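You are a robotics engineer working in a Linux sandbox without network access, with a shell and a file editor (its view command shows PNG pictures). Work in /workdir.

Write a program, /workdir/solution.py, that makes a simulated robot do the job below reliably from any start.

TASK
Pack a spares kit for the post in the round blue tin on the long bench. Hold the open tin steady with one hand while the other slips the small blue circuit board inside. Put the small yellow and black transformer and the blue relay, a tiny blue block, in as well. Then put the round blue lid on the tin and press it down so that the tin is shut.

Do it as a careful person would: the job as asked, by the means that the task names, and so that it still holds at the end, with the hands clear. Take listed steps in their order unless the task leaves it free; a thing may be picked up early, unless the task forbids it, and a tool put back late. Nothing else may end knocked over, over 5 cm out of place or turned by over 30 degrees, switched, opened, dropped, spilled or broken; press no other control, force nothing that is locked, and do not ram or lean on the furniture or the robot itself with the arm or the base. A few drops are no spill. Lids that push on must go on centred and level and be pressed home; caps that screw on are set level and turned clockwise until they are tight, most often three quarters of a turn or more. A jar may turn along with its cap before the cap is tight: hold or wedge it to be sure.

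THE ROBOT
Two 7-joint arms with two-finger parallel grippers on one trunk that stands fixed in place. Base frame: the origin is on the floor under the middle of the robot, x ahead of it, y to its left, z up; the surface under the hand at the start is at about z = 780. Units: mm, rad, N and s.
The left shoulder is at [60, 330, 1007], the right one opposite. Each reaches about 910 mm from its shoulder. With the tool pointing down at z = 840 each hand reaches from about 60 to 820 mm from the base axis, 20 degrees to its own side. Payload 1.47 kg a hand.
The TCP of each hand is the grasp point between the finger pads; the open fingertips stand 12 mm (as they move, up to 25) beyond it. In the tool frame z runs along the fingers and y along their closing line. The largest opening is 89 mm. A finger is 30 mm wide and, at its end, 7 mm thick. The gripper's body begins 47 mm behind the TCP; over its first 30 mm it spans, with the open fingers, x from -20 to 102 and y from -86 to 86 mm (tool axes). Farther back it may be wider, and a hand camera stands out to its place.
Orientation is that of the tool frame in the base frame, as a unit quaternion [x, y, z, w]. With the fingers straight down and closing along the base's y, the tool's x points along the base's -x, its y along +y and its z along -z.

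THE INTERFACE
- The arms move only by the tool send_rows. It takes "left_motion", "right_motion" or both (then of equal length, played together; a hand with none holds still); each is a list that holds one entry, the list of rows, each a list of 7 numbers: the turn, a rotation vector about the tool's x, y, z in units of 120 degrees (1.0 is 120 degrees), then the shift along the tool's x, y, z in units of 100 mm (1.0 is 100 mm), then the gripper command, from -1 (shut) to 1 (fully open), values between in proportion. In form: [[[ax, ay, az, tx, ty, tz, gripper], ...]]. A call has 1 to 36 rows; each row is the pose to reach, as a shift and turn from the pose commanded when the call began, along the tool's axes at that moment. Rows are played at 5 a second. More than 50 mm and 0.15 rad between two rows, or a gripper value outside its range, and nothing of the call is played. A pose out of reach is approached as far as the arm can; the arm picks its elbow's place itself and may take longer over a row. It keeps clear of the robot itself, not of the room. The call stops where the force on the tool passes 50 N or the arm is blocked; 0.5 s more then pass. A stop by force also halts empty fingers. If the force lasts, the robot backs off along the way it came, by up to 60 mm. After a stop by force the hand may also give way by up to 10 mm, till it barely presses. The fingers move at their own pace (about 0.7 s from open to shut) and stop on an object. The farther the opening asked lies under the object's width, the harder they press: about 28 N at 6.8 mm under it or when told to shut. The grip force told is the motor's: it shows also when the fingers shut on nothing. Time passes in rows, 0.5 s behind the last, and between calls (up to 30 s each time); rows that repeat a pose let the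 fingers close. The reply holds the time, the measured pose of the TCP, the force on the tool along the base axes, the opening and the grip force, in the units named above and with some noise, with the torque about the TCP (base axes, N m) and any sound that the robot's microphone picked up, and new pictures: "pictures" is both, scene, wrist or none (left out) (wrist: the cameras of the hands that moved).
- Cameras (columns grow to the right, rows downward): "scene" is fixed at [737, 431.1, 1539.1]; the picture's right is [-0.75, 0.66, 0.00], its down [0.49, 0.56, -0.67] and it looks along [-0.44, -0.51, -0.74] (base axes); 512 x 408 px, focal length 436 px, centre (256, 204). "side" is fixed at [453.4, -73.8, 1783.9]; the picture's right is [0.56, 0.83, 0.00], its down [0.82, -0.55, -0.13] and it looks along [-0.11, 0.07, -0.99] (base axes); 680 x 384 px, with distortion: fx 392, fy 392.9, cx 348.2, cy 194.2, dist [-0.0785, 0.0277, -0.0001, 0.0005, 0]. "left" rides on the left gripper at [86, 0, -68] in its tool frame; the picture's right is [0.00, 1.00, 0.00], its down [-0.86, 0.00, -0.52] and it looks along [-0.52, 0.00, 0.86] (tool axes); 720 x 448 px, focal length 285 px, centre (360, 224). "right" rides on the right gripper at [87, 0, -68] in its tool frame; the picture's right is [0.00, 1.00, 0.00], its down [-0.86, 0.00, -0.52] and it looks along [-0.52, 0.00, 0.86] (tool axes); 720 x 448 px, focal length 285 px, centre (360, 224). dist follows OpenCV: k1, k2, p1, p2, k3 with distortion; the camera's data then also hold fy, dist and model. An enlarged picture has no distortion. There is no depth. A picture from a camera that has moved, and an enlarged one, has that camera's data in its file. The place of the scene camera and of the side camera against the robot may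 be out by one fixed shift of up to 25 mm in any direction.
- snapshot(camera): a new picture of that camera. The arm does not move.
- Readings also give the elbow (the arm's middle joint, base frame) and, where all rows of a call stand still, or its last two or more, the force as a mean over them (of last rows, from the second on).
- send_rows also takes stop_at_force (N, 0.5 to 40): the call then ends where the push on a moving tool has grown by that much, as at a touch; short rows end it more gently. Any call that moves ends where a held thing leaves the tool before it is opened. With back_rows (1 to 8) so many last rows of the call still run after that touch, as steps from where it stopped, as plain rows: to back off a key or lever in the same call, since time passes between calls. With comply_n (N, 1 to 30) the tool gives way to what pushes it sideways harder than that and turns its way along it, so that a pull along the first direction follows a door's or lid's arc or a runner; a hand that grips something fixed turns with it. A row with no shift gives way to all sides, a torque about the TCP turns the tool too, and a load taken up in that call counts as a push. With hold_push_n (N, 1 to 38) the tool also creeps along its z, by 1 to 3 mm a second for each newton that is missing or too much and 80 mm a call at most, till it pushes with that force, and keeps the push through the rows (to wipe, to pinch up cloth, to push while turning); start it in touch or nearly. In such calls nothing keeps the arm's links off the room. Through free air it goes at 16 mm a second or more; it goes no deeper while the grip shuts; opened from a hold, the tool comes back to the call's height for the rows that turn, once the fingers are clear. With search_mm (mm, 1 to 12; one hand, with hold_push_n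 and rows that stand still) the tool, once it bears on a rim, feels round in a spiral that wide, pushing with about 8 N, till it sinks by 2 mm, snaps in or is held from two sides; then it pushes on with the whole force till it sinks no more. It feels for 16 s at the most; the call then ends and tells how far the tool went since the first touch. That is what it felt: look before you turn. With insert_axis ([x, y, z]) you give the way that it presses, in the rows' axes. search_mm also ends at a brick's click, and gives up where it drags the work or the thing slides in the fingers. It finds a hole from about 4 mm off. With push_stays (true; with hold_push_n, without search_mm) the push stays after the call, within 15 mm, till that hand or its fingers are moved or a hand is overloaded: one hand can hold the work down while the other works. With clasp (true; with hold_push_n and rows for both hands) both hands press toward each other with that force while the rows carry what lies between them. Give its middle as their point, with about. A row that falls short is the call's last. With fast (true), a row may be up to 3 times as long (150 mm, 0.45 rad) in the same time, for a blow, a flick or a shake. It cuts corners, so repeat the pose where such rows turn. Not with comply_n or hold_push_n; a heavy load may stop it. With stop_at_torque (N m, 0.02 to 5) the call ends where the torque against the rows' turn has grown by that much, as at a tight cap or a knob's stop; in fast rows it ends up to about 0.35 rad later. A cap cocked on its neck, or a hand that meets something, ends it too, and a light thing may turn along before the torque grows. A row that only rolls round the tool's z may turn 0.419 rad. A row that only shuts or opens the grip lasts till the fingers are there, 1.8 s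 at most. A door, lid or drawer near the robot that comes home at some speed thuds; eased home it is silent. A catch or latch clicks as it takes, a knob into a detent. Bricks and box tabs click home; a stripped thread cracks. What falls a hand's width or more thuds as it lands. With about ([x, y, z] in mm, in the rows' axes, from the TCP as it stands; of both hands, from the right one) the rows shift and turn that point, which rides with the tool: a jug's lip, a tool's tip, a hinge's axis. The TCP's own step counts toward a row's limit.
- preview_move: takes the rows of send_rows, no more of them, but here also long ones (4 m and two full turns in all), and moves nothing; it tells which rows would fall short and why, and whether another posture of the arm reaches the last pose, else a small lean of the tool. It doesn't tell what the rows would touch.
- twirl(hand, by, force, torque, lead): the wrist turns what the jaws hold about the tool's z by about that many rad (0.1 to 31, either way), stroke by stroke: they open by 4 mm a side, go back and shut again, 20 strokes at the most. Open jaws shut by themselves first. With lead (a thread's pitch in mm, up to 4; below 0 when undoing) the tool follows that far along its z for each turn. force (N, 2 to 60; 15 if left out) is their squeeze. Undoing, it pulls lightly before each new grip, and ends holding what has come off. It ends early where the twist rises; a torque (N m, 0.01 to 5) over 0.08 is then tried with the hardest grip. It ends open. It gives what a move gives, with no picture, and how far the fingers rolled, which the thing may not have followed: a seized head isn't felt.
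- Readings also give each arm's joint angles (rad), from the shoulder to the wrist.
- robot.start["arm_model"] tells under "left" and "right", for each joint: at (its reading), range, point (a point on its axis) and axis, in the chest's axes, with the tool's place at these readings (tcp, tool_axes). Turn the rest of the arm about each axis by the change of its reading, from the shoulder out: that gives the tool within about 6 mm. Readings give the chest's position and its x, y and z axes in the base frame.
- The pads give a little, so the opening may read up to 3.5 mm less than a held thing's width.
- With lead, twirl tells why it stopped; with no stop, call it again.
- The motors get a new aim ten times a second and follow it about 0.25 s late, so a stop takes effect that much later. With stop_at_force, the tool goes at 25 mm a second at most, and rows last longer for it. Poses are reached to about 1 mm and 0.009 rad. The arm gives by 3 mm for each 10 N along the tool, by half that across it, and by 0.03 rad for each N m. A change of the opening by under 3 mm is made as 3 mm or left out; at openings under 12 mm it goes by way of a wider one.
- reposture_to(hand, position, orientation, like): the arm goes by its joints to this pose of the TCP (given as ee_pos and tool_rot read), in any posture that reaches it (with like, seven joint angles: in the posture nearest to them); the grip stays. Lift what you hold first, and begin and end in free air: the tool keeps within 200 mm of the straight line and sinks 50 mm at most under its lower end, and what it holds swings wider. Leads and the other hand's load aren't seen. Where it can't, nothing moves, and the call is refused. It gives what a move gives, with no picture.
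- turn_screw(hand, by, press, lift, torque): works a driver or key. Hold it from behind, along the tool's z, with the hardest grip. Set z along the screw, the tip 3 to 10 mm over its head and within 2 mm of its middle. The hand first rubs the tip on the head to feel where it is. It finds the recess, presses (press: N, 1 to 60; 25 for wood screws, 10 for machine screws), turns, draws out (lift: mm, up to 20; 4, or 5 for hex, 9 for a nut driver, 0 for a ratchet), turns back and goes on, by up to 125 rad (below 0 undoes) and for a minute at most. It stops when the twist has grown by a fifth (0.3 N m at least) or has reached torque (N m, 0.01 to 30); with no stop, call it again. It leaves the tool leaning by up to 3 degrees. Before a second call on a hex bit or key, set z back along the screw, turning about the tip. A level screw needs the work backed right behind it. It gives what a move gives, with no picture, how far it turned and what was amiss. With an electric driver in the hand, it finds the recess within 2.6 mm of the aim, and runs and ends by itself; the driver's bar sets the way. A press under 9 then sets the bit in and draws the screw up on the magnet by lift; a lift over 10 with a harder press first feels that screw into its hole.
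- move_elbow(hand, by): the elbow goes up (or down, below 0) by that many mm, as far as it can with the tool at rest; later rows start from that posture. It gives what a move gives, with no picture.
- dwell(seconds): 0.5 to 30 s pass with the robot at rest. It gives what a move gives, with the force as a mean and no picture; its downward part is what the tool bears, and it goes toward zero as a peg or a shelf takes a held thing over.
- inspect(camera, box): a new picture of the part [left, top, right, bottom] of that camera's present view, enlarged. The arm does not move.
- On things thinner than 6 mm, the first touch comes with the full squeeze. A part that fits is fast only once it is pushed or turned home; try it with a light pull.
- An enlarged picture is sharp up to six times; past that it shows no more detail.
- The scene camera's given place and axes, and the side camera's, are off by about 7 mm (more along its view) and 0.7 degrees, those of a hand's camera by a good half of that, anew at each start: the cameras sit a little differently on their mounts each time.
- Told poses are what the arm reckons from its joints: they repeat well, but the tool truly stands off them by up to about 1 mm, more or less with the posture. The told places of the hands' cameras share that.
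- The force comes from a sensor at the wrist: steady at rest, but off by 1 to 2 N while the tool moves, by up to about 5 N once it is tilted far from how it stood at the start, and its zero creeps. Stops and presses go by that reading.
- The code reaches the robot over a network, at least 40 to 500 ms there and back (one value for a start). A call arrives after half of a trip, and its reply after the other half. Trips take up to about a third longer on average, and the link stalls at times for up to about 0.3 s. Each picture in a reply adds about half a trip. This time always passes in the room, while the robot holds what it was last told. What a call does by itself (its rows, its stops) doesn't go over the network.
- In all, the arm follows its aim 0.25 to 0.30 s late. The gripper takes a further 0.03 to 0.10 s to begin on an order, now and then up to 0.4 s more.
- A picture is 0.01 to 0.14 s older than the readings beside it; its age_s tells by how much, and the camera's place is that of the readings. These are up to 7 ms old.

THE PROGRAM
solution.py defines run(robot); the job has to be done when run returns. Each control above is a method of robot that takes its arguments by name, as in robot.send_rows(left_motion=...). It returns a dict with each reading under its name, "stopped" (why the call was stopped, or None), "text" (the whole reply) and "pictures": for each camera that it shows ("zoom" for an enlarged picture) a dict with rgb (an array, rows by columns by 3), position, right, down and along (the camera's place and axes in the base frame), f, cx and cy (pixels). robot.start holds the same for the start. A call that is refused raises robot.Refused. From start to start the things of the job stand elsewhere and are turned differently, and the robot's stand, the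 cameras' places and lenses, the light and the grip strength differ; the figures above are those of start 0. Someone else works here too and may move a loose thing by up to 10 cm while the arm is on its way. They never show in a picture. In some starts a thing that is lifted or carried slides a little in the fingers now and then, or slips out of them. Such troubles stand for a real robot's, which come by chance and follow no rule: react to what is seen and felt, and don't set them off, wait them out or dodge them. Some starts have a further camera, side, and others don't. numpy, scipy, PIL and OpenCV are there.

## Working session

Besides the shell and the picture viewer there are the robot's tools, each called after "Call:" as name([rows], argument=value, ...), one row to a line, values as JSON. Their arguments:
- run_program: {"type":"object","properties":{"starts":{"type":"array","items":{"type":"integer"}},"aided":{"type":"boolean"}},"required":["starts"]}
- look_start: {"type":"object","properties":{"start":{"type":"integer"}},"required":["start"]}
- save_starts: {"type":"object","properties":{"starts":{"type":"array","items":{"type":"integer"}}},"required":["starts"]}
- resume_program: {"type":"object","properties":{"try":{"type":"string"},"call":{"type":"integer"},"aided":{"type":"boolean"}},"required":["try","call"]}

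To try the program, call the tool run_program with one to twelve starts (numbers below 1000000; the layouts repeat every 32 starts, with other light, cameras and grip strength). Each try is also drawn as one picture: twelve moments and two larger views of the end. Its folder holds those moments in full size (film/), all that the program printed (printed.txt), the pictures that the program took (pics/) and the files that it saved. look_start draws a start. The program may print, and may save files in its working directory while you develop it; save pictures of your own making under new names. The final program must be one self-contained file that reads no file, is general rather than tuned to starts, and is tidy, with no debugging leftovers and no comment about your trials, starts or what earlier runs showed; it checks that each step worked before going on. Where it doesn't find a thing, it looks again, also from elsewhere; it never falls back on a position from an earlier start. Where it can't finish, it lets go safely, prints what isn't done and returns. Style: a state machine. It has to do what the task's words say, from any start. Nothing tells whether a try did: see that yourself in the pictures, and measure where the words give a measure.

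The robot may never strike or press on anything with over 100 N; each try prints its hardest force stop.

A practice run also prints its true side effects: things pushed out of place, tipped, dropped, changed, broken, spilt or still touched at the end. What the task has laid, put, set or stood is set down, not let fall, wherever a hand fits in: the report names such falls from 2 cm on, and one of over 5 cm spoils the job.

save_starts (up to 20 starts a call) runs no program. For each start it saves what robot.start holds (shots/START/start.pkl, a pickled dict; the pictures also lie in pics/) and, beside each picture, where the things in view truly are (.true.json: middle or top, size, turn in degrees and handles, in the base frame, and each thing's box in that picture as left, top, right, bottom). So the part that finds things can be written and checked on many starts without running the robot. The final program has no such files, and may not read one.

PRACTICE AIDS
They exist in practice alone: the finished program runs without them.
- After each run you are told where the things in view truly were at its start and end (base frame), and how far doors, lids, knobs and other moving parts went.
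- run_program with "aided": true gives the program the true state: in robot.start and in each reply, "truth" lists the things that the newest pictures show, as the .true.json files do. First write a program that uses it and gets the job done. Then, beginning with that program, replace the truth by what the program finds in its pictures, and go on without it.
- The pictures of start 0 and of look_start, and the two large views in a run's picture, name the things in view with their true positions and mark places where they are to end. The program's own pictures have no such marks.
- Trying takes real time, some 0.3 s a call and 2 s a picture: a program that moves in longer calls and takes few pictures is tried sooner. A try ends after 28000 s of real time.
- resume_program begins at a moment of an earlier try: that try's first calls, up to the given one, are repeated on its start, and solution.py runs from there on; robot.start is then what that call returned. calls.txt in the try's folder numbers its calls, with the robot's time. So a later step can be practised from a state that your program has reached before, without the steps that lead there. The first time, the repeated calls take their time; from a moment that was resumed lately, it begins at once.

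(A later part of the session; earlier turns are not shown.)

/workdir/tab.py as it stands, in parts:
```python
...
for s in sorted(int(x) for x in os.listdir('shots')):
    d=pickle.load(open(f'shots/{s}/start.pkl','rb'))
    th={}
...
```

```bash
cd /workdir; cat > mont.py <<'E'
import pickle,sys,numpy as np,cv2
cam=sys.argv[1]; ss=[int(x) for x in sys.argv[3:]]
ims=[]
for s in ss:
    d=pickle.load(open(f'shots/{s}/start.pkl','rb'))
    p=d.get(cam) or d.get('pictures',{}).get(cam)
    im=p['rgb'][:,:,::-1].copy(); cv2.putText(im,str(s),(5,25),0,0.8,(0,0,255),2); ims.append(im)
H=max(i.shape[0] for i in ims);W=max(i.shape[1] for i in ims)
n=3 if W>600 else 4
rows=(len(ims)+n-1)//n
M=np.zeros((rows*H,n*W,3),np.uint8)
for k,i in enumerate(ims): M[k//n*H:k//n*H+i.shape[0],k%n*W:k%n*W+i.shape[1]]=i
cv2.imwrite(sys.argv[2],M)
E
mkdir -p v; python3 mont.py scene v/scene.png 0 1 2 3 4 5 6 7 8 9 10 13; python3 mont.py right v/right.png 1 2 3 6 8 13 23 24 29; python3 mont.py left v/left.png 1 2 3 6 8 13 23 24 29
python3 - <<'E'
import pickle,json,glob
for s in range(40):
    d=pickle.load(open(f'/workdir/shots/{s}/start.pkl','rb'))
    P=d.get('pictures',d)
    print(s,[ (c,P[c]['rgb'].shape[:2],P[c]['f'],np.round(P[c]['position']).tolist() if c in('scene','side') else P[c].get('dist')) for np in [__import__('numpy')] for c in ('scene','side','left','right') if c in P])
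for s in (13,23):
  for f in glob.glob(f'/workdir/shots/{s}/pics/*.true.json'):
    print(f,[(t['name'],t['centre']) for t in json.load(open(f))['things']])
E
```

```text
0 [('scene', (408, 512), 435.7, [737.0, 431.0, 1539.0]), ('side', (384, 680), 392.0, [453.0, -74.0, 1784.0]), ('left', (448, 720), 285.0, None), ('right', (448, 720), 285.0, None)]
1 [('scene', (408, 512), 455.4, [728.0, 441.0, 1552.0]), ('side', (384, 680), 485.3, [621.0, -133.0, 2073.0]), ('left', (448, 720), 285.0, None), ('right', (448, 720), 285.0, None)]
2 [('scene', (408, 512), 560.5, [817.0, -766.0, 1732.0]), ('side', (384, 680), 362.9, [695.0, 95.0, 1689.0]), ('left', (448, 720), 285.0, None), ('right', (448, 720), 285.0, None)]
3 [('scene', (408, 512), 560.5, [224.0, 944.0, 1624.0]), ('side', (384, 680), 355.6, [541.0, -170.0, 1738.0]), ('left', (448, 720), 285.0, None), ('right', (448, 720), 285.0, None)]
4 [('scene', (408, 512), 518.6, [697.0, 313.0, 1597.0]), ('side', (384, 680), 485.3, [48.0, 62.0, 2056.0]), ('left', (448, 720), 285.0, None), ('right', (448, 720), 285.0, None)]
5 [('scene', (408, 512), 506.0, [682.0, -504.0, 1560.0]), ('side', (384, 680), 412.0, [482.0, 80.0, 1786.0]), ('left', (448, 720), 285.0, None), ('right', (448, 720), 285.0, None)]
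6 [('scene', (408, 512), 430.6, [664.0, 396.0, 1550.0]), ('side', (384, 680), 485.3, [691.0, -100.0, 2058.0]), ('left', (448, 720), 285.0, None), ('right', (448, 720), 285.0, None)]
7 [('scene', (408, 512), 531.6, [648.0, -539.0, 1424.0]), ('side', (384, 680), 389.1, [324.0, 9.0, 1738.0]), ('left', (448, 720), 285.0, None), ('right', (448, 720), 285.0, None)]
8 [('scene', (408, 512), 491.7, [678.0, 558.0, 1501.0]), ('side', (384, 680), 392.5, [619.0, 19.0, 1736.0]), ('left', (448, 720), 285.0, None), ('right', (448, 720), 285.0, None)]
9 [('scene', (408, 512), 509.8, [545.0, 677.0, 1404.0]), ('side', (384, 680), 350.6, [676.0, 128.0, 1718.0]), ('left', (448, 720), 285.0, None), ('right', (448, 720), 285.0, None)]
10 [('scene', (408, 512), 443.6, [674.0, -511.0, 1524.0]), ('side', (384, 680), 374.2, [586.0, 149.0, 1721.0]), ('left', (448, 720), 285.0, None), ('right', (448, 720), 285.0, None)]
11 [('scene', (408, 512), 560.5, [555.0, -540.0, 1568.0]), ('side', (384, 680), 485.3, [696.0, -100.0, 2074.0]), ('left', (448, 720), 285.0, None), ('right', (448, 720), 285.0, None)]
12 [('scene', (408, 512), 495.8, [633.0, 498.0, 1562.0]), ('side', (384, 680), 485.3, [438.0, -74.0, 2111.0]), ('left', (448, 720), 285.0, None), ('right', (448, 720), 285.0, None)]
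13 [('scene', (408, 512), 560.5, [580.0, -1141.0, 1794.0]), ('side', (384, 680), 404.3, [560.0, -171.0, 1898.0]), ('left', (448, 720), 285.0, None), ('right', (448, 720), 285.0, None)]
14 [('scene', (408, 512), 461.1, [726.0, -234.0, 1606.0]), ('side', (384, 680), 485.3, [447.0, 254.0, 2064.0]), ('left', (448, 720), 285.0, None), ('right', (448, 720), 285.0, None)]
15 [('scene', (408, 512), 560.5, [472.0, -999.0, 1577.0]), ('side', (384, 680), 380.1, [653.0, -235.0, 1695.0]), ('left', (448, 720), 285.0, None), ('right', (448, 720), 285.0, None)]
16 [('scene', (408, 512), 560.5, [184.0, 600.0, 1453.0]), ('side', (384, 680), 390.9, [531.0, 4.0, 1742.0]), ('left', (448, 720), 285.0, None), ('right', (448, 720), 285.0, None)]
17 [('scene', (408, 512), 459.1, [736.0, 294.0, 1622.0]), ('side', (384, 680), 485.3, [415.0, -194.0, 2127.0]), ('left', (448, 720), 285.0, None), ('right', (448, 720), 285.0, None)]
18 [('scene', (408, 512), 481.0, [643.0, 491.0, 1568.0]), ('side', (384, 680), 442.1, [593.0, -146.0, 1717.0]), ('left', (448, 720), 285.0, None), ('right', (448, 720), 285.0, None)]
19 [('scene', (408, 512), 454.2, [738.0, 430.0, 1581.0]), ('side', (384, 680), 485.3, [550.0, -167.0, 1723.0]), ('left', (448, 720), 285.0, None), ('right', (448, 720), 285.0, None)]
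20 [('scene', (408, 512), 472.8, [650.0, 425.0, 1627.0]), ('side', (384, 680), 485.3, [732.0, -82.0, 2071.0]), ('left', (448, 720), 285.0, None), ('right', (448, 720), 285.0, None)]
21 [('scene', (408, 512), 487.9, [534.0, -549.0, 1485.0]), ('side', (384, 680), 386.4, [676.0, 76.0, 1711.0]), ('left', (448, 720), 285.0, None), ('right', (448, 720), 285.0, None)]
22 [('scene', (408, 512), 560.5, [587.0, -880.0, 1686.0]), ('side', (384, 680), 367.4, [461.0, 38.0, 1769.0]), ('left', (448, 720), 285.0, None), ('right', (448, 720), 285.0, None)]
23 [('scene', (408, 512), 497.3, [779.0, 510.0, 1485.0]), ('side', (384, 680), 437.1, [703.0, -209.0, 1858.0]), ('left', (448, 720), 285.0, None), ('right', (448, 720), 285.0, None)]
24 [('scene', (408, 512), 560.5, [352.0, 588.0, 1434.0]), ('side', (384, 680), 403.2, [706.0, -211.0, 1730.0]), ('left', (448, 720), 285.0, None), ('right', (448, 720), 285.0, None)]
25 [('scene', (408, 512), 535.3, [395.0, 641.0, 1400.0]), ('side', (384, 680), 485.3, [380.0, 164.0, 2092.0]), ('left', (448, 720), 285.0, None), ('right', (448, 720), 285.0, None)]
26 [('scene', (408, 512), 451.7, [762.0, 439.0, 1510.0]), ('side', (384, 680), 485.3, [340.0, 258.0, 2077.0]), ('left', (448, 720), 285.0, None), ('right', (448, 720), 285.0, None)]
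27 [('scene', (408, 512), 560.5, [761.0, 591.0, 1896.0]), ('side', (384, 680), 422.7, [484.0, 2.0, 1792.0]), ('left', (448, 720), 285.0, None), ('right', (448, 720), 285.0, None)]
28 [('scene', (408, 512), 466.1, [692.0, -451.0, 1555.0]), ('side', (384, 680), 476.5, [407.0, 154.0, 1738.0]), ('left', (448, 720), 285.0, None), ('right', (448, 720), 285.0, None)]
29 [('scene', (408, 512), 560.5, [762.0, 616.0, 1805.0]), ('side', (384, 680), 389.2, [606.0, -119.0, 1727.0]), ('left', (448, 720), 285.0, None), ('right', (448, 720), 285.0, None)]
30 [('scene', (408, 512), 493.4, [609.0, 454.0, 1558.0]), ('side', (384, 680), 485.3, [769.0, -272.0, 2019.0]), ('left', (448, 720), 285.0, None), ('right', (448, 720), 285.0, None)]
31 [('scene', (408, 512), 427.0, [715.0, -415.0, 1584.0]), ('side', (384, 680), 338.0, [328.0, 76.0, 1752.0]), ('left', (448, 720), 285.0, None), ('right', (448, 720), 285.0, None)]
32 [('scene', (408, 512), 515.5, [546.0, -628.0, 1510.0]), ('side', (384, 680), 479.2, [414.0, 52.0, 1780.0]), ('left', (448, 720), 285.0, None), ('right', (448, 720), 285.0, None)]
33 [('scene', (408, 512), 470.9, [622.0, 462.0, 1591.0]), ('side', (384, 680), 485.3, [488.0, 194.0, 2098.0]), ('left', (448, 720), 285.0, None), ('right', (448, 720), 285.0, None)]
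34 [('scene', (408, 512), 458.4, [617.0, 400.0, 1584.0]), ('side', (384, 680), 390.0, [179.0, -60.0, 1717.0]), ('left', (448, 720), 285.0, None), ('right', (448, 720), 285.0, None)]
35 [('scene', (408, 512), 560.5, [357.0, 584.0, 1537.0]), ('side', (384, 680), 393.7, [523.0, 23.0, 1764.0]), ('left', (448, 720), 285.0, None), ('right', (448, 720), 285.0, None)]
36 [('scene', (408, 512), 529.6, [575.0, 465.0, 1544.0]), ('side', (384, 680), 485.3, [289.0, -82.0, 1745.0]), ('left', (448, 720), 285.0, None), ('right', (448, 720), 285.0, None)]
37 [('scene', (408, 512), 514.9, [580.0, -485.0, 1615.0]), ('side', (384, 680), 485.3, [349.0, 261.0, 1746.0]), ('left', (448, 720), 285.0, None), ('right', (448, 720), 285.0, None)]
38 [('scene', (408, 512), 527.5, [611.0, -648.0, 1389.0]), ('side', (384, 680), 344.1, [428.0, 53.0, 1748.0]), ('left', (448, 720), 285.0, None), ('right', (448, 720), 285.0, None)]
39 [('scene', (408, 512), 560.5, [752.0, 626.0, 1872.0]), ('side', (384, 680), 458.8, [357.0, 13.0, 1743.0]), ('left', (448, 720), 285.0, None), ('right', (448, 720), 285.0, None)]
/workdir/shots/13/pics/000_side.true.json [('timing board', [622.0, -203.0, 786.0]), ('biscuit tin', [355.0, -46.0, 822.0]), ('transformer', [545.0, 119.0, 795.0]), ('relay', [556.0, -125.0, 790.0]), ('lid', [400.0, 250.0, 797.0]), ('timing board', [430.0, -710.0, 806.0]), ('power board', [540.0, -530.0, 813.0]), ('television chassis', [520.0, -710.0, 815.0]), ('main board', [560.0, -750.0, 808.0]), ('television speaker', [420.0, -910.0, 814.0])]
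/workdir/shots/13/pics/000_scene.true.json [('timing board', [622.0, -203.0, 786.0]), ('biscuit tin', [355.0, -46.0, 822.0]), ('transformer', [545.0, 119.0, 795.0]), ('relay', [556.0, -125.0, 790.0]), ('lid', [400.0, 250.0, 797.0]), ('timing board', [430.0, -710.0, 806.0]), ('power board', [540.0, -530.0, 813.0]), ('television chassis', [520.0, -710.0, 815.0]), ('main board', [560.0, -750.0, 808.0]), ('television speaker', [420.0, -910.0, 814.0])]
/workdir/shots/13/pics/000_right.true.json [('timing board', [622.0, -203.0, 786.0]), ('biscuit tin', [355.0, -46.0, 822.0]), ('transformer', [545.0, 119.0, 795.0]), ('relay', [556.0, -125.0, 790.0]), ('lid', [400.0, 250.0, 797.0]), ('timing board', [430.0, -710.0, 806.0]), ('power board', [540.0, -530.0, 813.0]), ('television chassis', [520.0, -710.0, 815.0]), ('main board', [560.0, -750.0, 808.0]), ('television speaker', [420.0, -910.0, 814.0])]
/workdir/shots/13/pics/000_left.true.json [('timing board', [622.0, -203.0, 786.0]), ('biscuit tin', [355.0, -46.0, 822.0]), ('transformer', [545.0, 119.0, 795.0]), ('relay', [556.0, -125.0, 790.0]), ('lid', [400.0, 250.0, 797.0]), ('timing board', [430.0, -710.0, 806.0]), ('power board', [540.0, -530.0, 813.0]), ('television chassis', [520.0, -710.0, 815.0]), ('main board', [560.0, -750.0, 808.0]), ('television speaker', [420.0, -910.0, 814.0])]
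/workdir/shots/23/pics/000_side.true.json [('timing board', [656.0, -128.0, 786.0]), ('biscuit tin', [418.0, -46.0, 822.0]), ('transformer', [619.0, 20.0, 795.0]), ('relay', [562.0, 91.0, 790.0]), ('timing board', [480.0, -710.0, 806.0]), ('lid', [450.0, 250.0, 797.0]), ('power board', [590.0, -530.0, 813.0]), ('television chassis', [570.0, -710.0, 815.0]), ('main board', [610.0, -750.0, 808.0]), ('television speaker', [470.0, -910.0, 814.0]), ('yellow pot', [450.0, -240.0, 830.0])]
/workdir/shots/23/pics/000_scene.true.json [('timing board', [656.0, -128.0, 786.0]), ('biscuit tin', [418.0, -46.0, 822.0]), ('transformer', [619.0, 20.0, 795.0]), ('relay', [562.0, 91.0, 790.0]), ('timing board', [480.0, -710.0, 806.0]), ('lid', [450.0, 250.0, 797.0]), ('power board', [590.0, -530.0, 813.0]), ('television chassis', [570.0, -710.0, 815.0]), ('main board', [610.0, -750.0, 808.0]), ('television speaker', [470.0, -910.0, 814.0]), ('yellow pot', [450.0, -240.0, 830.0])]
/workdir/shots/23/pics/000_right.true.json [('timing board', [656.0, -128.0, 786.0]), ('biscuit tin', [418.0, -46.0, 822.0]), ('transformer', [619.0, 20.0, 795.0]), ('relay', [562.0, 91.0, 790.0]), ('timing board', [480.0, -710.0, 806.0]), ('lid', [450.0, 250.0, 797.0]), ('power board', [590.0, -530.0, 813.0]), ('television chassis', [570.0, -710.0, 815.0]), ('main board', [610.0, -750.0, 808.0]), ('television speaker', [470.0, -910.0, 814.0]), ('yellow pot', [450.0, -240.0, 830.0])]
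/workdir/shots/23/pics/000_left.true.json [('timing board', [656.0, -128.0, 786.0]), ('biscuit tin', [418.0, -46.0, 822.0]), ('transformer', [619.0, 20.0, 795.0]), ('relay', [562.0, 91.0, 790.0]), ('timing board', [480.0, -710.0, 806.0]), ('lid', [450.0, 250.0, 797.0]), ('power board', [590.0, -530.0, 813.0]), ('television chassis', [570.0, -710.0, 815.0]), ('main board', [610.0, -750.0, 808.0]), ('television speaker', [470.0, -910.0, 814.0]), ('yellow pot', [450.0, -240.0, 830.0])]
```

View /workdir/v/scene.png

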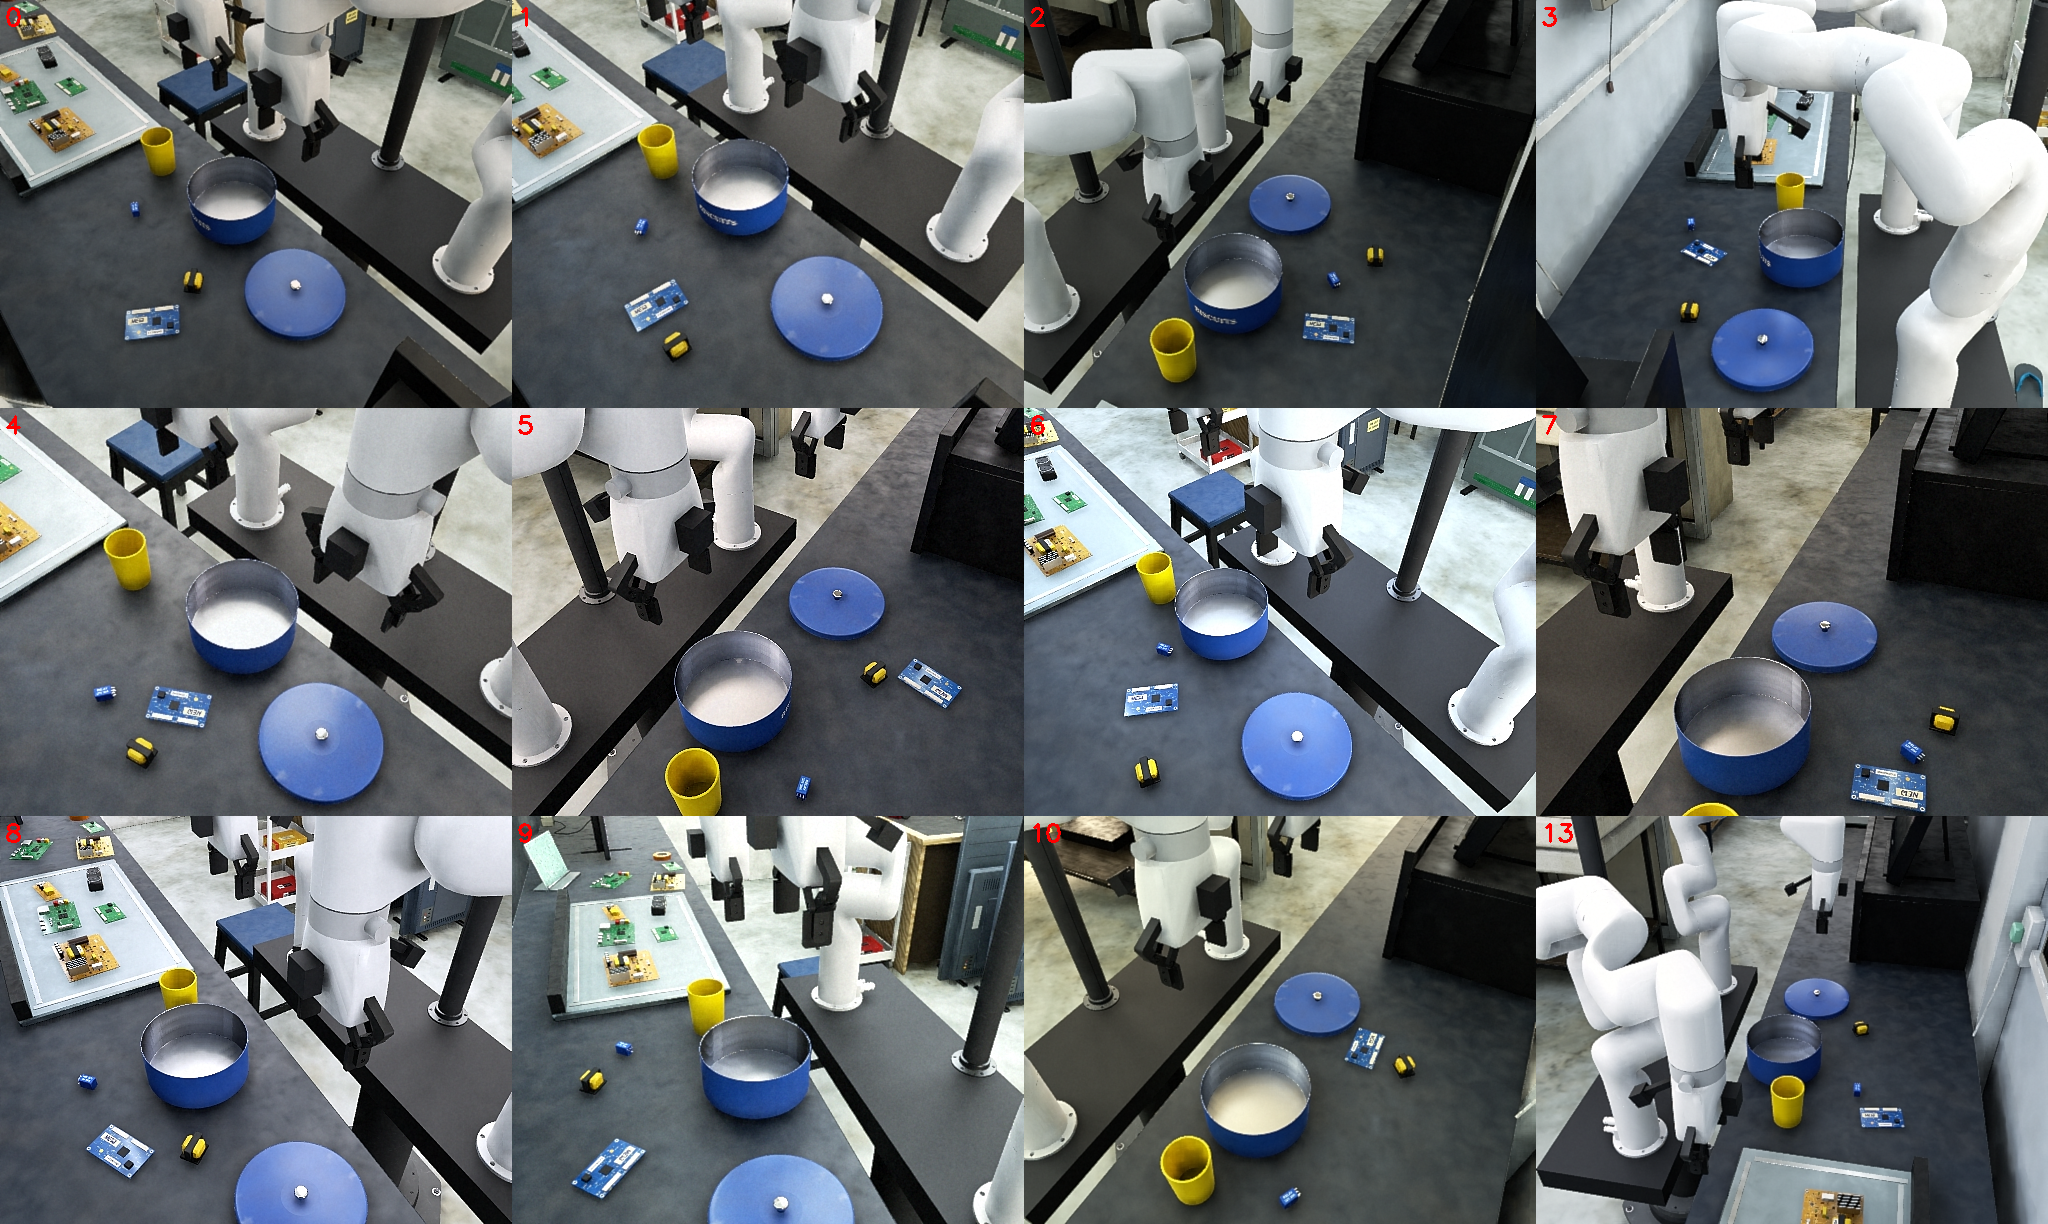

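View /workdir/v/right.png

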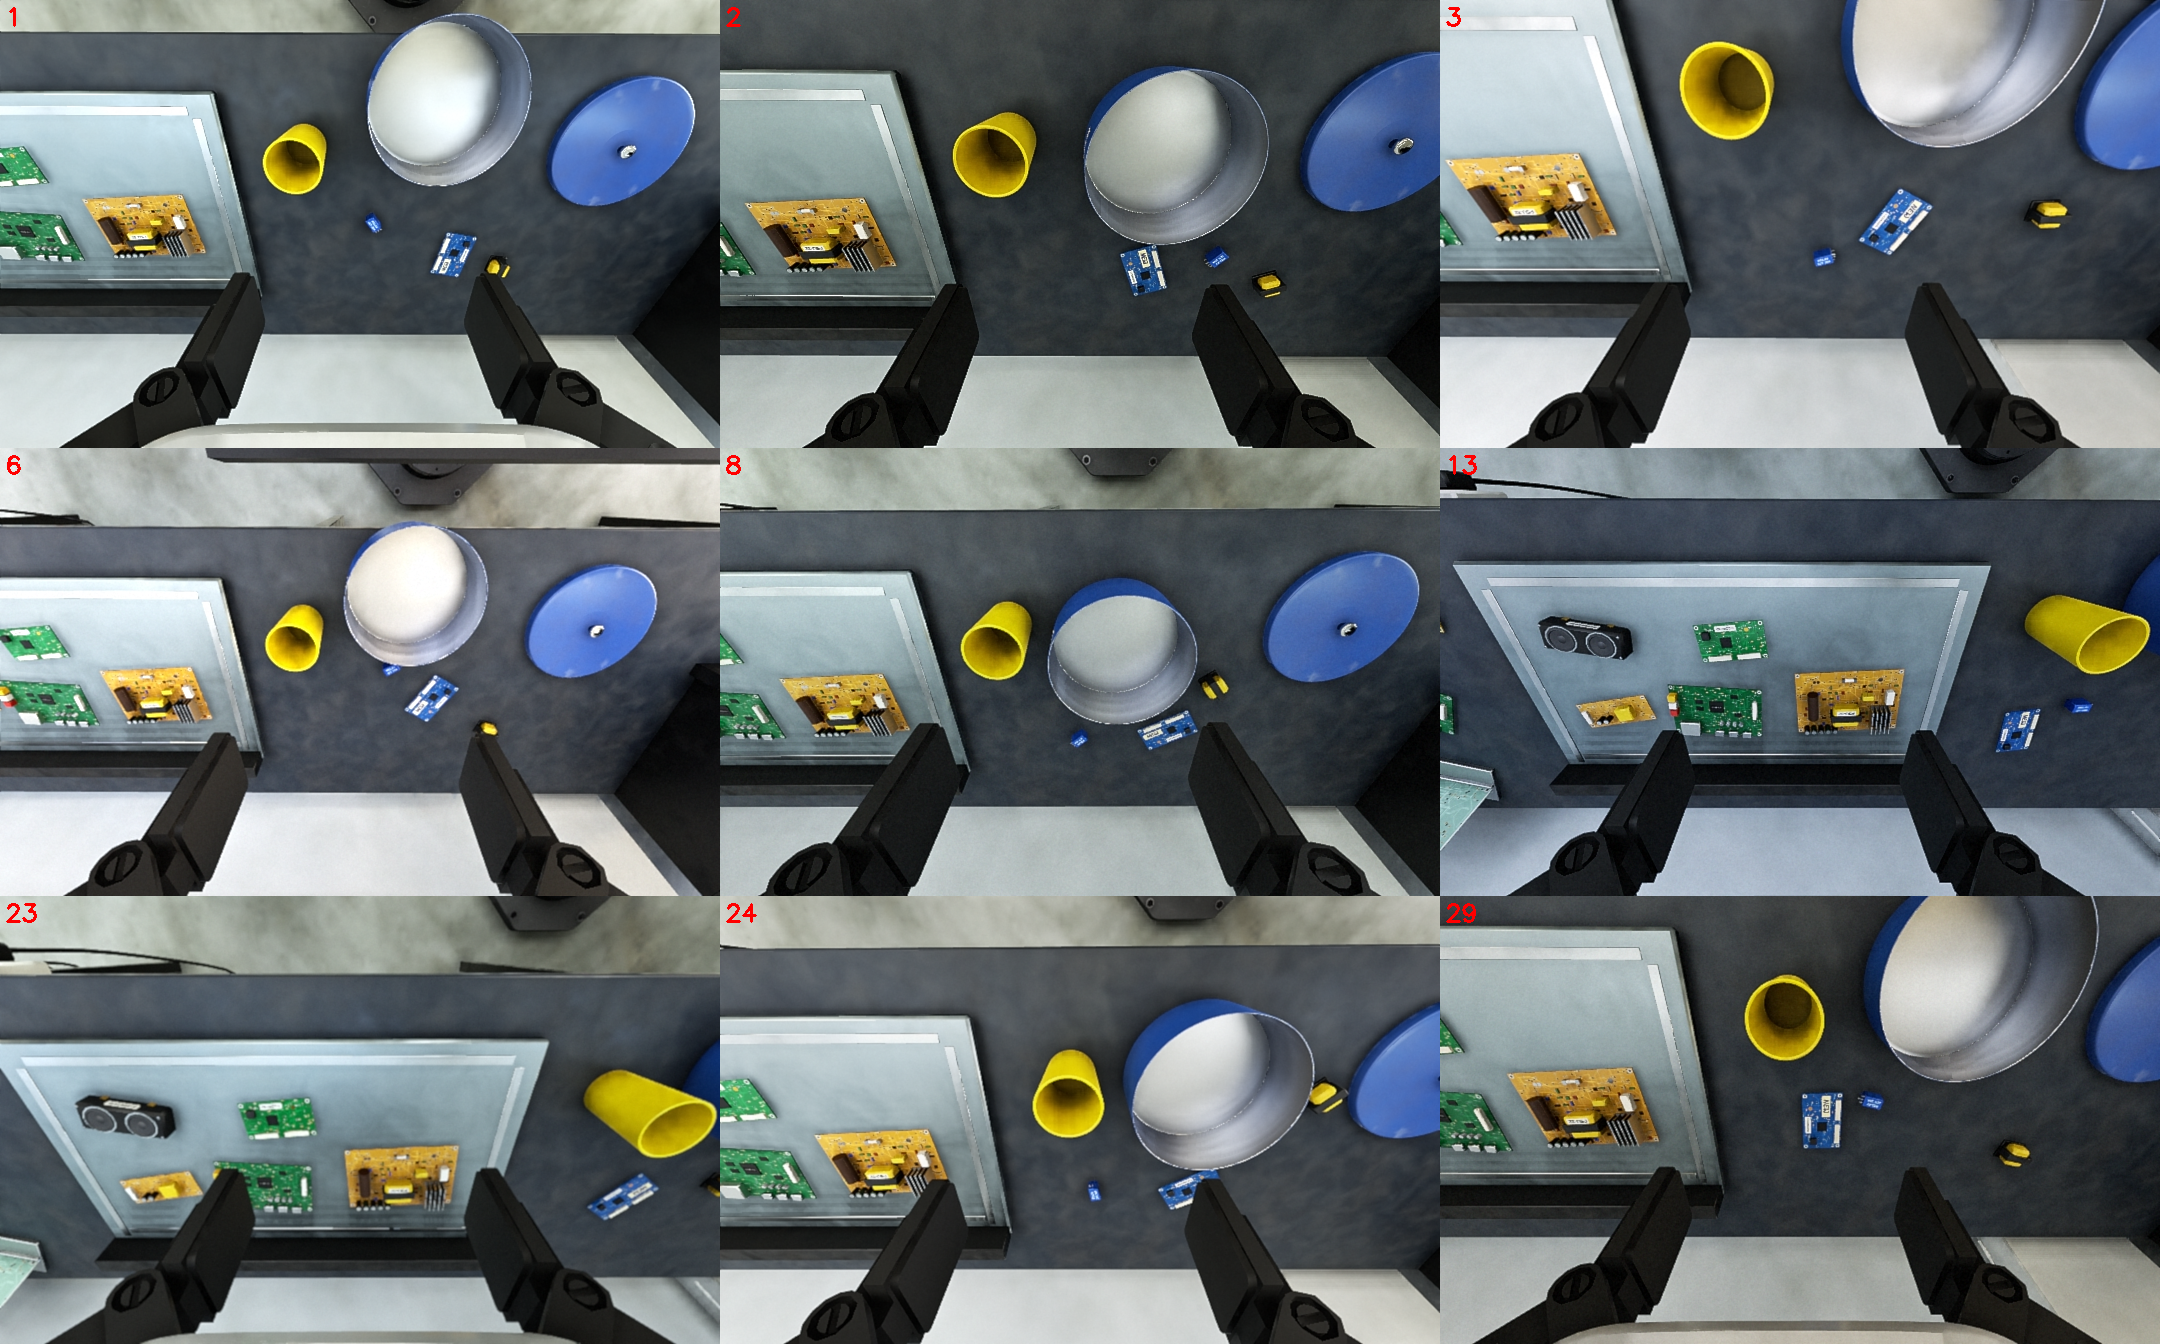

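```bash
cd /workdir; mkdir -p dev; cat > dev/base.py <<'E'
import numpy as np, cv2, pickle, time
from scipy.spatial.transform import Rotation as Rot
SH={'left':np.array([60.,330.]),'right':np.array([60.,-330.])}
def Rz(a): return Rot.from_rotvec([0,0,a]).as_matrix()
def Ry(a): return Rot.from_rotvec([0,a,0]).as_matrix()
def Rx(a): return Rot.from_rotvec([a,0,0]).as_matrix()
def wrap(a): return (a+np.pi)%(2*np.pi)-np.pi
def tool(yaw,pitch=0.,roll=0.):
    return Rz(yaw)@np.diag([1.,-1,-1])@Ry(pitch)@Rx(roll)
D=np.radians
class Bot:
    def __init__(s,robot):
        s.r=robot; s.st=dict(robot.start); s.grip={h:s.st[h+'_finger_gap'] for h in SH}; s.log=[]
    def upd(s,r):
        s.st.update(r); return r
    def pose(s,h): return np.array(s.st[h+'_ee_pos']),Rot.from_quat(s.st[h+'_tool_rot']).as_matrix()
    def ypr(s,R):
        y,p,r=Rot.from_matrix(R@np.diag([1.,-1,-1])).as_euler('ZYX'); return np.array([y,-p,r])
    def az(s,h,p): return np.arctan2(p[1]-SH[h][1],p[0]-SH[h][0])
    def rows(s,h,p1,ypr,gap,step=40,turn=.13,n=None):
        p0,R0=s.pose(h); a0=s.ypr(R0); p1=np.array(p1,float); a1=np.array(ypr,float)
        a0[0]=s.az(h,p0)+wrap(a0[0]-s.az(h,p0)); a1[0]=s.az(h,p1)+wrap(a1[0]-s.az(h,p1))
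        n=n or max(1,int(np.ceil(max(np.linalg.norm(p1-p0)/step,np.linalg.norm(a1-a0)/turn))))
        out=[]
        for i in range(1,n+1):
            t=i/n; out.append((p0+(p1-p0)*t,tool(*(a0+(a1-a0)*t))))
        return out
    def enc(s,h,poses,gap):
        p0,R0=s.pose(h)
        return [[*(Rot.from_matrix(R0.T@R).as_rotvec()/D(120)),*(R0.T@(p-p0)/100),float(np.clip(gap/44.5-1,-1,1))] for p,R in poses]
    def go(s,h,p,ypr,gap=None,step=40,n=None,**kw):
        if gap is not None: s.grip[h]=gap
        P=s.rows(h,p,ypr,gap,step,n=n)
        while P:
            k=P[:20] if len(P)>20 and not n else P; P=P[len(k):]
            r=s.upd(s.r.send_rows(**{h+'_motion':[[[float(x) for x in row] for row in s.enc(h,k,s.grip[h])]]},**kw))
            if r['stopped']: break
        q,R=s.pose(h)
        print(h,'go',np.round(p,1),np.round(np.degrees(ypr)),'->',q,np.round(np.degrees(s.ypr(R)),1),'F',r[h+'_force'],'T',r[h+'_torque'],'gap',r[h+'_finger_gap'],r[h+'_grip_force'],'t',r['clock'],r['stopped'])
        return r
    def snap(s,cam,tag='',box=None):
        r=s.r.snapshot(camera=cam) if box is None else s.r.inspect(camera=cam,box=box)
        s.upd(r); pic=r['pictures'][cam if box is None else 'zoom']
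        s.log.append(dict(tag=tag,cam=cam,pic=pic,st={k:v for k,v in s.st.items() if k not in('pictures','arm_model')}))
        return pic
    def save(s): pickle.dump(s.log,open('log.pkl','wb'))
E
cat > dev/e1.py <<'E'
def run(robot):
    b=Bot(robot)
    print(robot.start.keys()); print(robot.start.get('truth'))
    b.go('left',[400,330,1050],[D(-90),0,0])
    print(b.st['text'])
    b.go('left',[400,170,1100],[D(90),D(-55),0]) if 0 else None
    b.go('left',[400,330,1050],[D(90),0,0])
    b.go('left',[400,190,1000],[D(90),D(-55),0])
    for yaw,gap in((180,89),(90,89),(90,0),(0,0),(0,60),(-90,70)):
        b.go('right',[400,-110,1000],[D(yaw),0,0],gap)
        b.go('right',[400,-110,1000],[D(yaw),0,0],gap,n=4)
        b.snap('left',f'y{yaw}g{gap}')
    print(b.st['text'])
    r=robot.preview_move(right_motion=[[[0,0,0,6,0,0,1]]]); print(r)
    r=robot.preview_move(right_motion=[[[0,0,0,0,0,0.1,1]]]); print(r)
    b.save()
E
cat dev/base.py dev/e1.py > solution.py; python3 - <<'E'
import sys; sys.path.insert(0,'/workdir/dev')
from base import *
R=tool(D(90),D(-55),0); print(R, R@np.array([-.52,0,.86]), R@np.array([86,0,-68]))
b=Bot.__new__(Bot); print(np.degrees(b.ypr(tool(.3,-.5,.2))))
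E
```

```text
[[ 1.27359553e-16  1.00000000e+00 -1.81888292e-16]
 [ 5.73576436e-01 -2.22044605e-16 -8.19152044e-01]
 [-8.19152044e-01  0.00000000e+00 -5.73576436e-01]] [-2.22650899e-16 -1.00273050e+00 -6.73166722e-02] [ 2.33213254e-14  1.05029913e+02 -3.14438781e+01]
[ 17.18873385 -28.64788976  11.4591559 ]
```

Call:
run_program(starts=[0], aided=true)

```text
start 0: the program ran to its end; ended at 36 s after 24 calls; force stops 0; side effects: none; picture: runs/003_start0/film.png
truly, at the start (base frame, mm): timing board middle [650.0, 22.0, 786.0], turned 148.0 degrees; biscuit tin middle [357.0, -101.0, 822.0], turned 85.0 degrees; transformer middle [542.0, 3.0, 795.0], turned -137.0 degrees; relay middle [531.0, -249.0, 790.0], turned -113.0 degrees; yellow pot middle [400.0, -340.0, 830.0], turned 180.0 degrees; lid middle [400.0, 150.0, 797.0], turned 180.0 degrees
truly, at the end (base frame, mm): timing board middle [650.0, 22.0, 786.0], turned 148.0 degrees; biscuit tin middle [357.0, -101.0, 822.0], turned 85.0 degrees; transformer middle [542.0, 3.0, 795.0], turned -137.0 degrees; relay middle [531.0, -249.0, 790.0], turned -113.0 degrees; lid middle [400.0, 150.0, 797.0], turned 180.0 degrees; yellow pot middle [400.0, -340.0, 830.0], turned 180.0 degrees
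-0.2 -0.1 -0. ] F [-0.2, 0.0, 0.2] T [0.01, -0.03, 0.0] gap 59.9 0.1 t 29.1 None
right go [ 400 -110 1000] [0. 0. 0.] -> [ 399.9 -109.9  999.9] [-0.2 -0.1 -0. ] F [-0.1, 0.0, 0.2] T [0.0, -0.02, 0.0] gap 59.9 0.1 t 30.6 None
right go [ 400 -110 1000] [-90.   0.   0.] -> [ 400.5 -110.4  999.9] [-89.6  -0.1   0.1] F [0.0, 0.0, 0.1] T [0.01, 0.01, -0.01] gap 69.9 0.1 t 34.0 None
right go [ 400 -110 1000] [-90.   0.   0.] -> [ 399.6 -109.7  999.9] [-90.   -0.1   0.1] F [0.0, 0.0, 0.2] T [0.01, 0.0, 0.0] gap 69.9 0.0 t 35.4 None
taken
{'stopped': None, 'text': 'every row is in reach', 'every row is in reach': '', 'truth': [{'name': 'timing board', 'centre': [650.0, 22.0, 786.0], 'size': [100.0, 60.0, 12.0], 'yaw': 148.0, 'tilt': 0, 'foot_top_z': [780.0, 792.0]}, {'name': 'biscuit tin', 'centre': [357.0, -101.0, 822.0], 'size': [196.0, 196.0, 85.0], 'yaw': 85.0, 'tilt': 0, 'foot_top_z': [780.0, 865.0]}, {'name': 'transformer', 'centre': [542.0, 3.0, 795.0], 'size': [42.0, 34.0, 30.0], 'yaw': -137.0, 'tilt': 0, 'foot_top_z': [780.0, 810.0]}, {'name': 'relay', 'centre': [531.0, -249.0, 790.0], 'size': [33.0, 16.0, 20.0], 'yaw': -113.0, 'tilt': 0, 'foot_top_z': [780.0, 800.0]}, {'name': 'lid', 'centre': [400.0, 150.0, 797.0], 'size': [202.0, 202.0, 34.0], 'yaw': 180.0, 'tilt': 0, 'foot_top_z': [780.0, 814.0], 'handles': [[400.0, 150.0, 809.0]]}, {'name': 'yellow pot', 'centre': [400.0, -340.0, 830.0], 'size': [76.0, 74.0, 100.0], 'yaw': 180.0, 'tilt': 0, 'foot_top_z': [780.0, 880.0]}], 'pictures': {}}
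{'stopped': None, 'text': 'every row is in reach', 'every row is in reach': '', 'truth': [{'name': 'timing board', 'centre': [650.0, 22.0, 786.0], 'size': [100.0, 60.0, 12.0], 'yaw': 148.0, 'tilt': 0, 'foot_top_z': [780.0, 792.0]}, {'name': 'biscuit tin', 'centre': [357.0, -101.0, 822.0], 'size': [196.0, 196.0, 85.0], 'yaw': 85.0, 'tilt': 0, 'foot_top_z': [780.0, 865.0]}, {'name': 'transformer', 'centre': [542.0, 3.0, 795.0], 'size': [42.0, 34.0, 30.0], 'yaw': -137.0, 'tilt': 0, 'foot_top_z': [780.0, 810.0]}, {'name': 'relay', 'centre': [531.0, -249.0, 790.0], 'size': [33.0, 16.0, 20.0], 'yaw': -113.0, 'tilt': 0, 'foot_top_z': [780.0, 800.0]}, {'name': 'lid', 'centre': [400.0, 150.0, 797.0], 'size': [202.0, 202.0, 34.0], 'yaw': 180.0, 'tilt': 0, 'foot_top_z': [780.0, 814.0], 'handles': [[400.0, 150.0, 809.0]]}, {'name': 'yellow pot', 'centre': [400.0, -340.0, 830.0], 'size': [76.0, 74.0, 100.0], 'yaw': 180.0, 'tilt': 0, 'foot_top_z': [780.0, 880.0]}], 'pictures': {}}
```

```bash
cd /workdir; ls runs/003_start0 runs/003_start0/*/; cut -c1-200 runs/003_start0/printed.txt | head -50; cat runs/003_start0/calls.txt | cut -c1-200 | head; python3 - <<'E'
import pickle,numpy as np,cv2
L=pickle.load(open('/workdir/runs/003_start0/log.pkl','rb'))
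ims=[l['pic']['rgb'][:,:,::-1] for l in L]
cv2.imwrite('/workdir/v/a.png',np.vstack([np.hstack(ims[:2]),np.hstack(ims[2:4]),np.hstack(ims[4:6])]))
E
```

```text
runs/003_start0:
calls.txt
film
film.png
log.pkl
pics
printed.txt
solution.py

runs/003_start0/film/:
00_0s.png
01_8s.png
02_8s.png
03_13s.png
04_13s.png
05_20s.png
06_20s.png
07_26s.png
08_26s.png
09_34s.png
10_34s.png
11_36s.png

runs/003_start0/pics/:
000_left.json
000_left.png
000_right.json
000_right.png
000_scene.json
000_scene.png
000_side.json
000_side.png
009_left.json
009_left.png
013_left.json
013_left.png
016_left.json
016_left.png
020_left.json
020_left.png
023_left.json
023_left.png
027_left.json
027_left.png
dict_keys(['stopped', 'text', 'clock', 'left_ee_pos', 'left_tool_rot', 'left_force', 'left_torque', 'left_finger_gap', 'left_grip_force', 'left_joint angles', 'left_elbow', 'right_ee_pos', 'right_tool
[{'name': 'timing board', 'centre': [650.0, 22.0, 786.0], 'size': [100.0, 60.0, 12.0], 'yaw': 148.0, 'tilt': 0, 'foot_top_z': [780.0, 792.0]}, {'name': 'biscuit tin', 'centre': [357.0, -101.0, 822.0],
left go [ 400  330 1050] [-90.   0.   0.] -> [ 399.6  330.8 1049.6] [-89.9  -0.1   0.1] F [-0.2, -0.1, 0.1] T [0.0, -0.03, 0.01] gap 88.8 0.0 t 3.4 None
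clock: 3.4
left_ee_pos: [399.6, 330.8, 1049.6]
left_tool_rot: [0.708, -0.707, 0.0, -0.001]
left_force: [-0.2, -0.1, 0.1]
left_torque: [0.0, -0.03, 0.01]
left_finger_gap: 88.8
left_grip_force: 0.0
left_joint angles: [0.305, -0.494, -0.243, 2.253, -0.117, 1.368, -1.456]
left_elbow: [-26.0, 369.9, 1289.0]
right_ee_pos: [348.1, -179.1, 1106.5]
right_tool_rot: [0.0, 1.0, 0.0, 0.0]
right_force: [0.0, 0.1, 0.0]
right_torque: [-0.01, 0.0, 0.0]
right_finger_gap: 88.8
right_grip_force: 0.1
right_joint angles: [1.183, -0.599, -0.482, 2.105, -0.264, 1.58, -2.368]
right_elbow: [35.1, -456.9, 1274.9]
left joints allow a turn about the tool's z of: [2.793, -5.934]
chest position: [-0.2, 0.1, 1007.0]
chest axes: [[1.0, 0.0, 0.0001], [0.0, 1.0, 0.0], [-0.0001, 0.0, 1.0]]
left go [ 400  330 1050] [90.  0.  0.] -> [ 400.8  329.7 1049.1] [90.  -0.2  0. ] F [-0.3, 0.2, 0.4] T [-0.03, -0.04, 0.0] gap 88.8 0.1 t 9.6 None
left go [ 400  190 1000] [ 90. -55.   0.] -> [ 399.8  190.2 1000.7] [ 90.  -54.7   0. ] F [0.4, -0.6, 0.5] T [0.1, 0.08, -0.09] gap 88.8 0.1 t 11.9 None
right go [ 400 -110 1000] [180.   0.   0.] -> [ 399.9 -109.6  999.5] [1.8e+02 1.0e-01 1.0e-01] F [0.1, 0.1, 0.0] T [-0.02, 0.01, 0.0] gap 88.8 0.1 t 13.5 None
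right go [ 400 -110 1000] [180.   0.   0.] -> [ 400.  -109.7  999.9] [180.  -0.   0.] F [0.0, 0.1, 0.1] T [-0.01, 0.0, 0.0] gap 88.8 0.0 t 14.9 None
right go [ 400 -110 1000] [90.  0.  0.] -> [ 399.9 -110.1 1000.3] [90.  -0.  -0.2] F [-0.2, -0.1, 0.0] T [0.0, -0.03, -0.01] gap 88.8 0.1 t 18.3 None
right go [ 400 -110 1000] [90.  0.  0.] -> [ 399.9 -110.3 1000.4] [90.2 -0.  -0.2] F [-0.1, 0.0, 0.2] T [0.0, -0.02, -0.01] gap 88.8 0.0 t 19.8 None
right go [ 400 -110 1000] [90.  0.  0.] -> [ 400.3 -110.3  999.6] [89.7  0.2  0.2] F [-0.1, 0.2, 0.3] T [-0.03, -0.01, 0.0] gap 0.0 22.4 t 21.3 None
right go [ 400 -110 1000] [90.  0.  0.] -> [ 399.5 -109.8 1000.7] [90.3 -0.1 -0.2] F [0.0, 0.0, 0.1] T [0.0, 0.0, -0.01] gap 0.0 22.3 t 22.7 None
right go [ 400 -110 1000] [0. 0. 0.] -> [ 400.7 -110.3  999.9] [-0.3 -0.1 -0. ] F [0.0, 0.0, 0.0] T [0.0, 0.0, -0.01] gap 0.0 21.6 t 26.1 None
right go [ 400 -110 1000] [0. 0. 0.] -> [ 399.7 -109.6  999.9] [ 0.3 -0.1  0. ] F [0.0, 0.1, -0.1] T [-0.01, -0.01, 0.0] gap 0.0 22.3 t 27.6 None
right go [ 400 -110 1000] [0. 0. 0.] -> [ 399.9 -109.9  999.9] [-0.2 -0.1 -0. ] F [-0.2, 0.0, 0.2] T [0.01, -0.03, 0.0] gap 59.9 0.1 t 29.1 None
right go [ 400 -110 1000] [0. 0. 0.] -> [ 399.9 -109.9  999.9] [-0.2 -0.1 -0. ] F [-0.1, 0.0, 0.2] T [0.0, -0.02, 0.0] gap 59.9 0.1 t 30.6 None
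right go [ 400 -110 1000] [-90.   0.   0.] -> [ 400.5 -110.4  999.9] [-89.6  -0.1   0.1] F [0.0, 0.0, 0.1] T [0.01, 0.01, -0.01] gap 69.9 0.1 t 34.0 None
right go [ 400 -110 1000] [-90.   0.   0.] -> [ 399.6 -109.7  999.9] [-90.   -0.1   0.1] F [0.0, 0.0, 0.2] T [0.01, 0.0, 0.0] gap 69.9 0.0 t 35.4 None
taken
{'stopped': None, 'text': 'every row is in reach', 'every row is in reach': '', 'truth': [{'name': 'timing board', 'centre': [650.0, 22.0, 786.0], 'size': [100.0, 60.0, 12.0], 'yaw': 148.0, 'tilt': 0,
{'stopped': None, 'text': 'every row is in reach', 'every row is in reach': '', 'truth': [{'name': 'timing board', 'centre': [650.0, 22.0, 786.0], 'size': [100.0, 60.0, 12.0], 'yaw': 148.0, 'tilt': 0,
1 3.4 s send_rows
2 8.0 s send_rows
3 9.6 s send_rows
4 11.9 s send_rows
5 13.5 s send_rows
6 14.9 s send_rows
7 15.0 s snapshot
8 18.3 s send_rows
9 19.8 s send_rows
10 19.9 s snapshot
```

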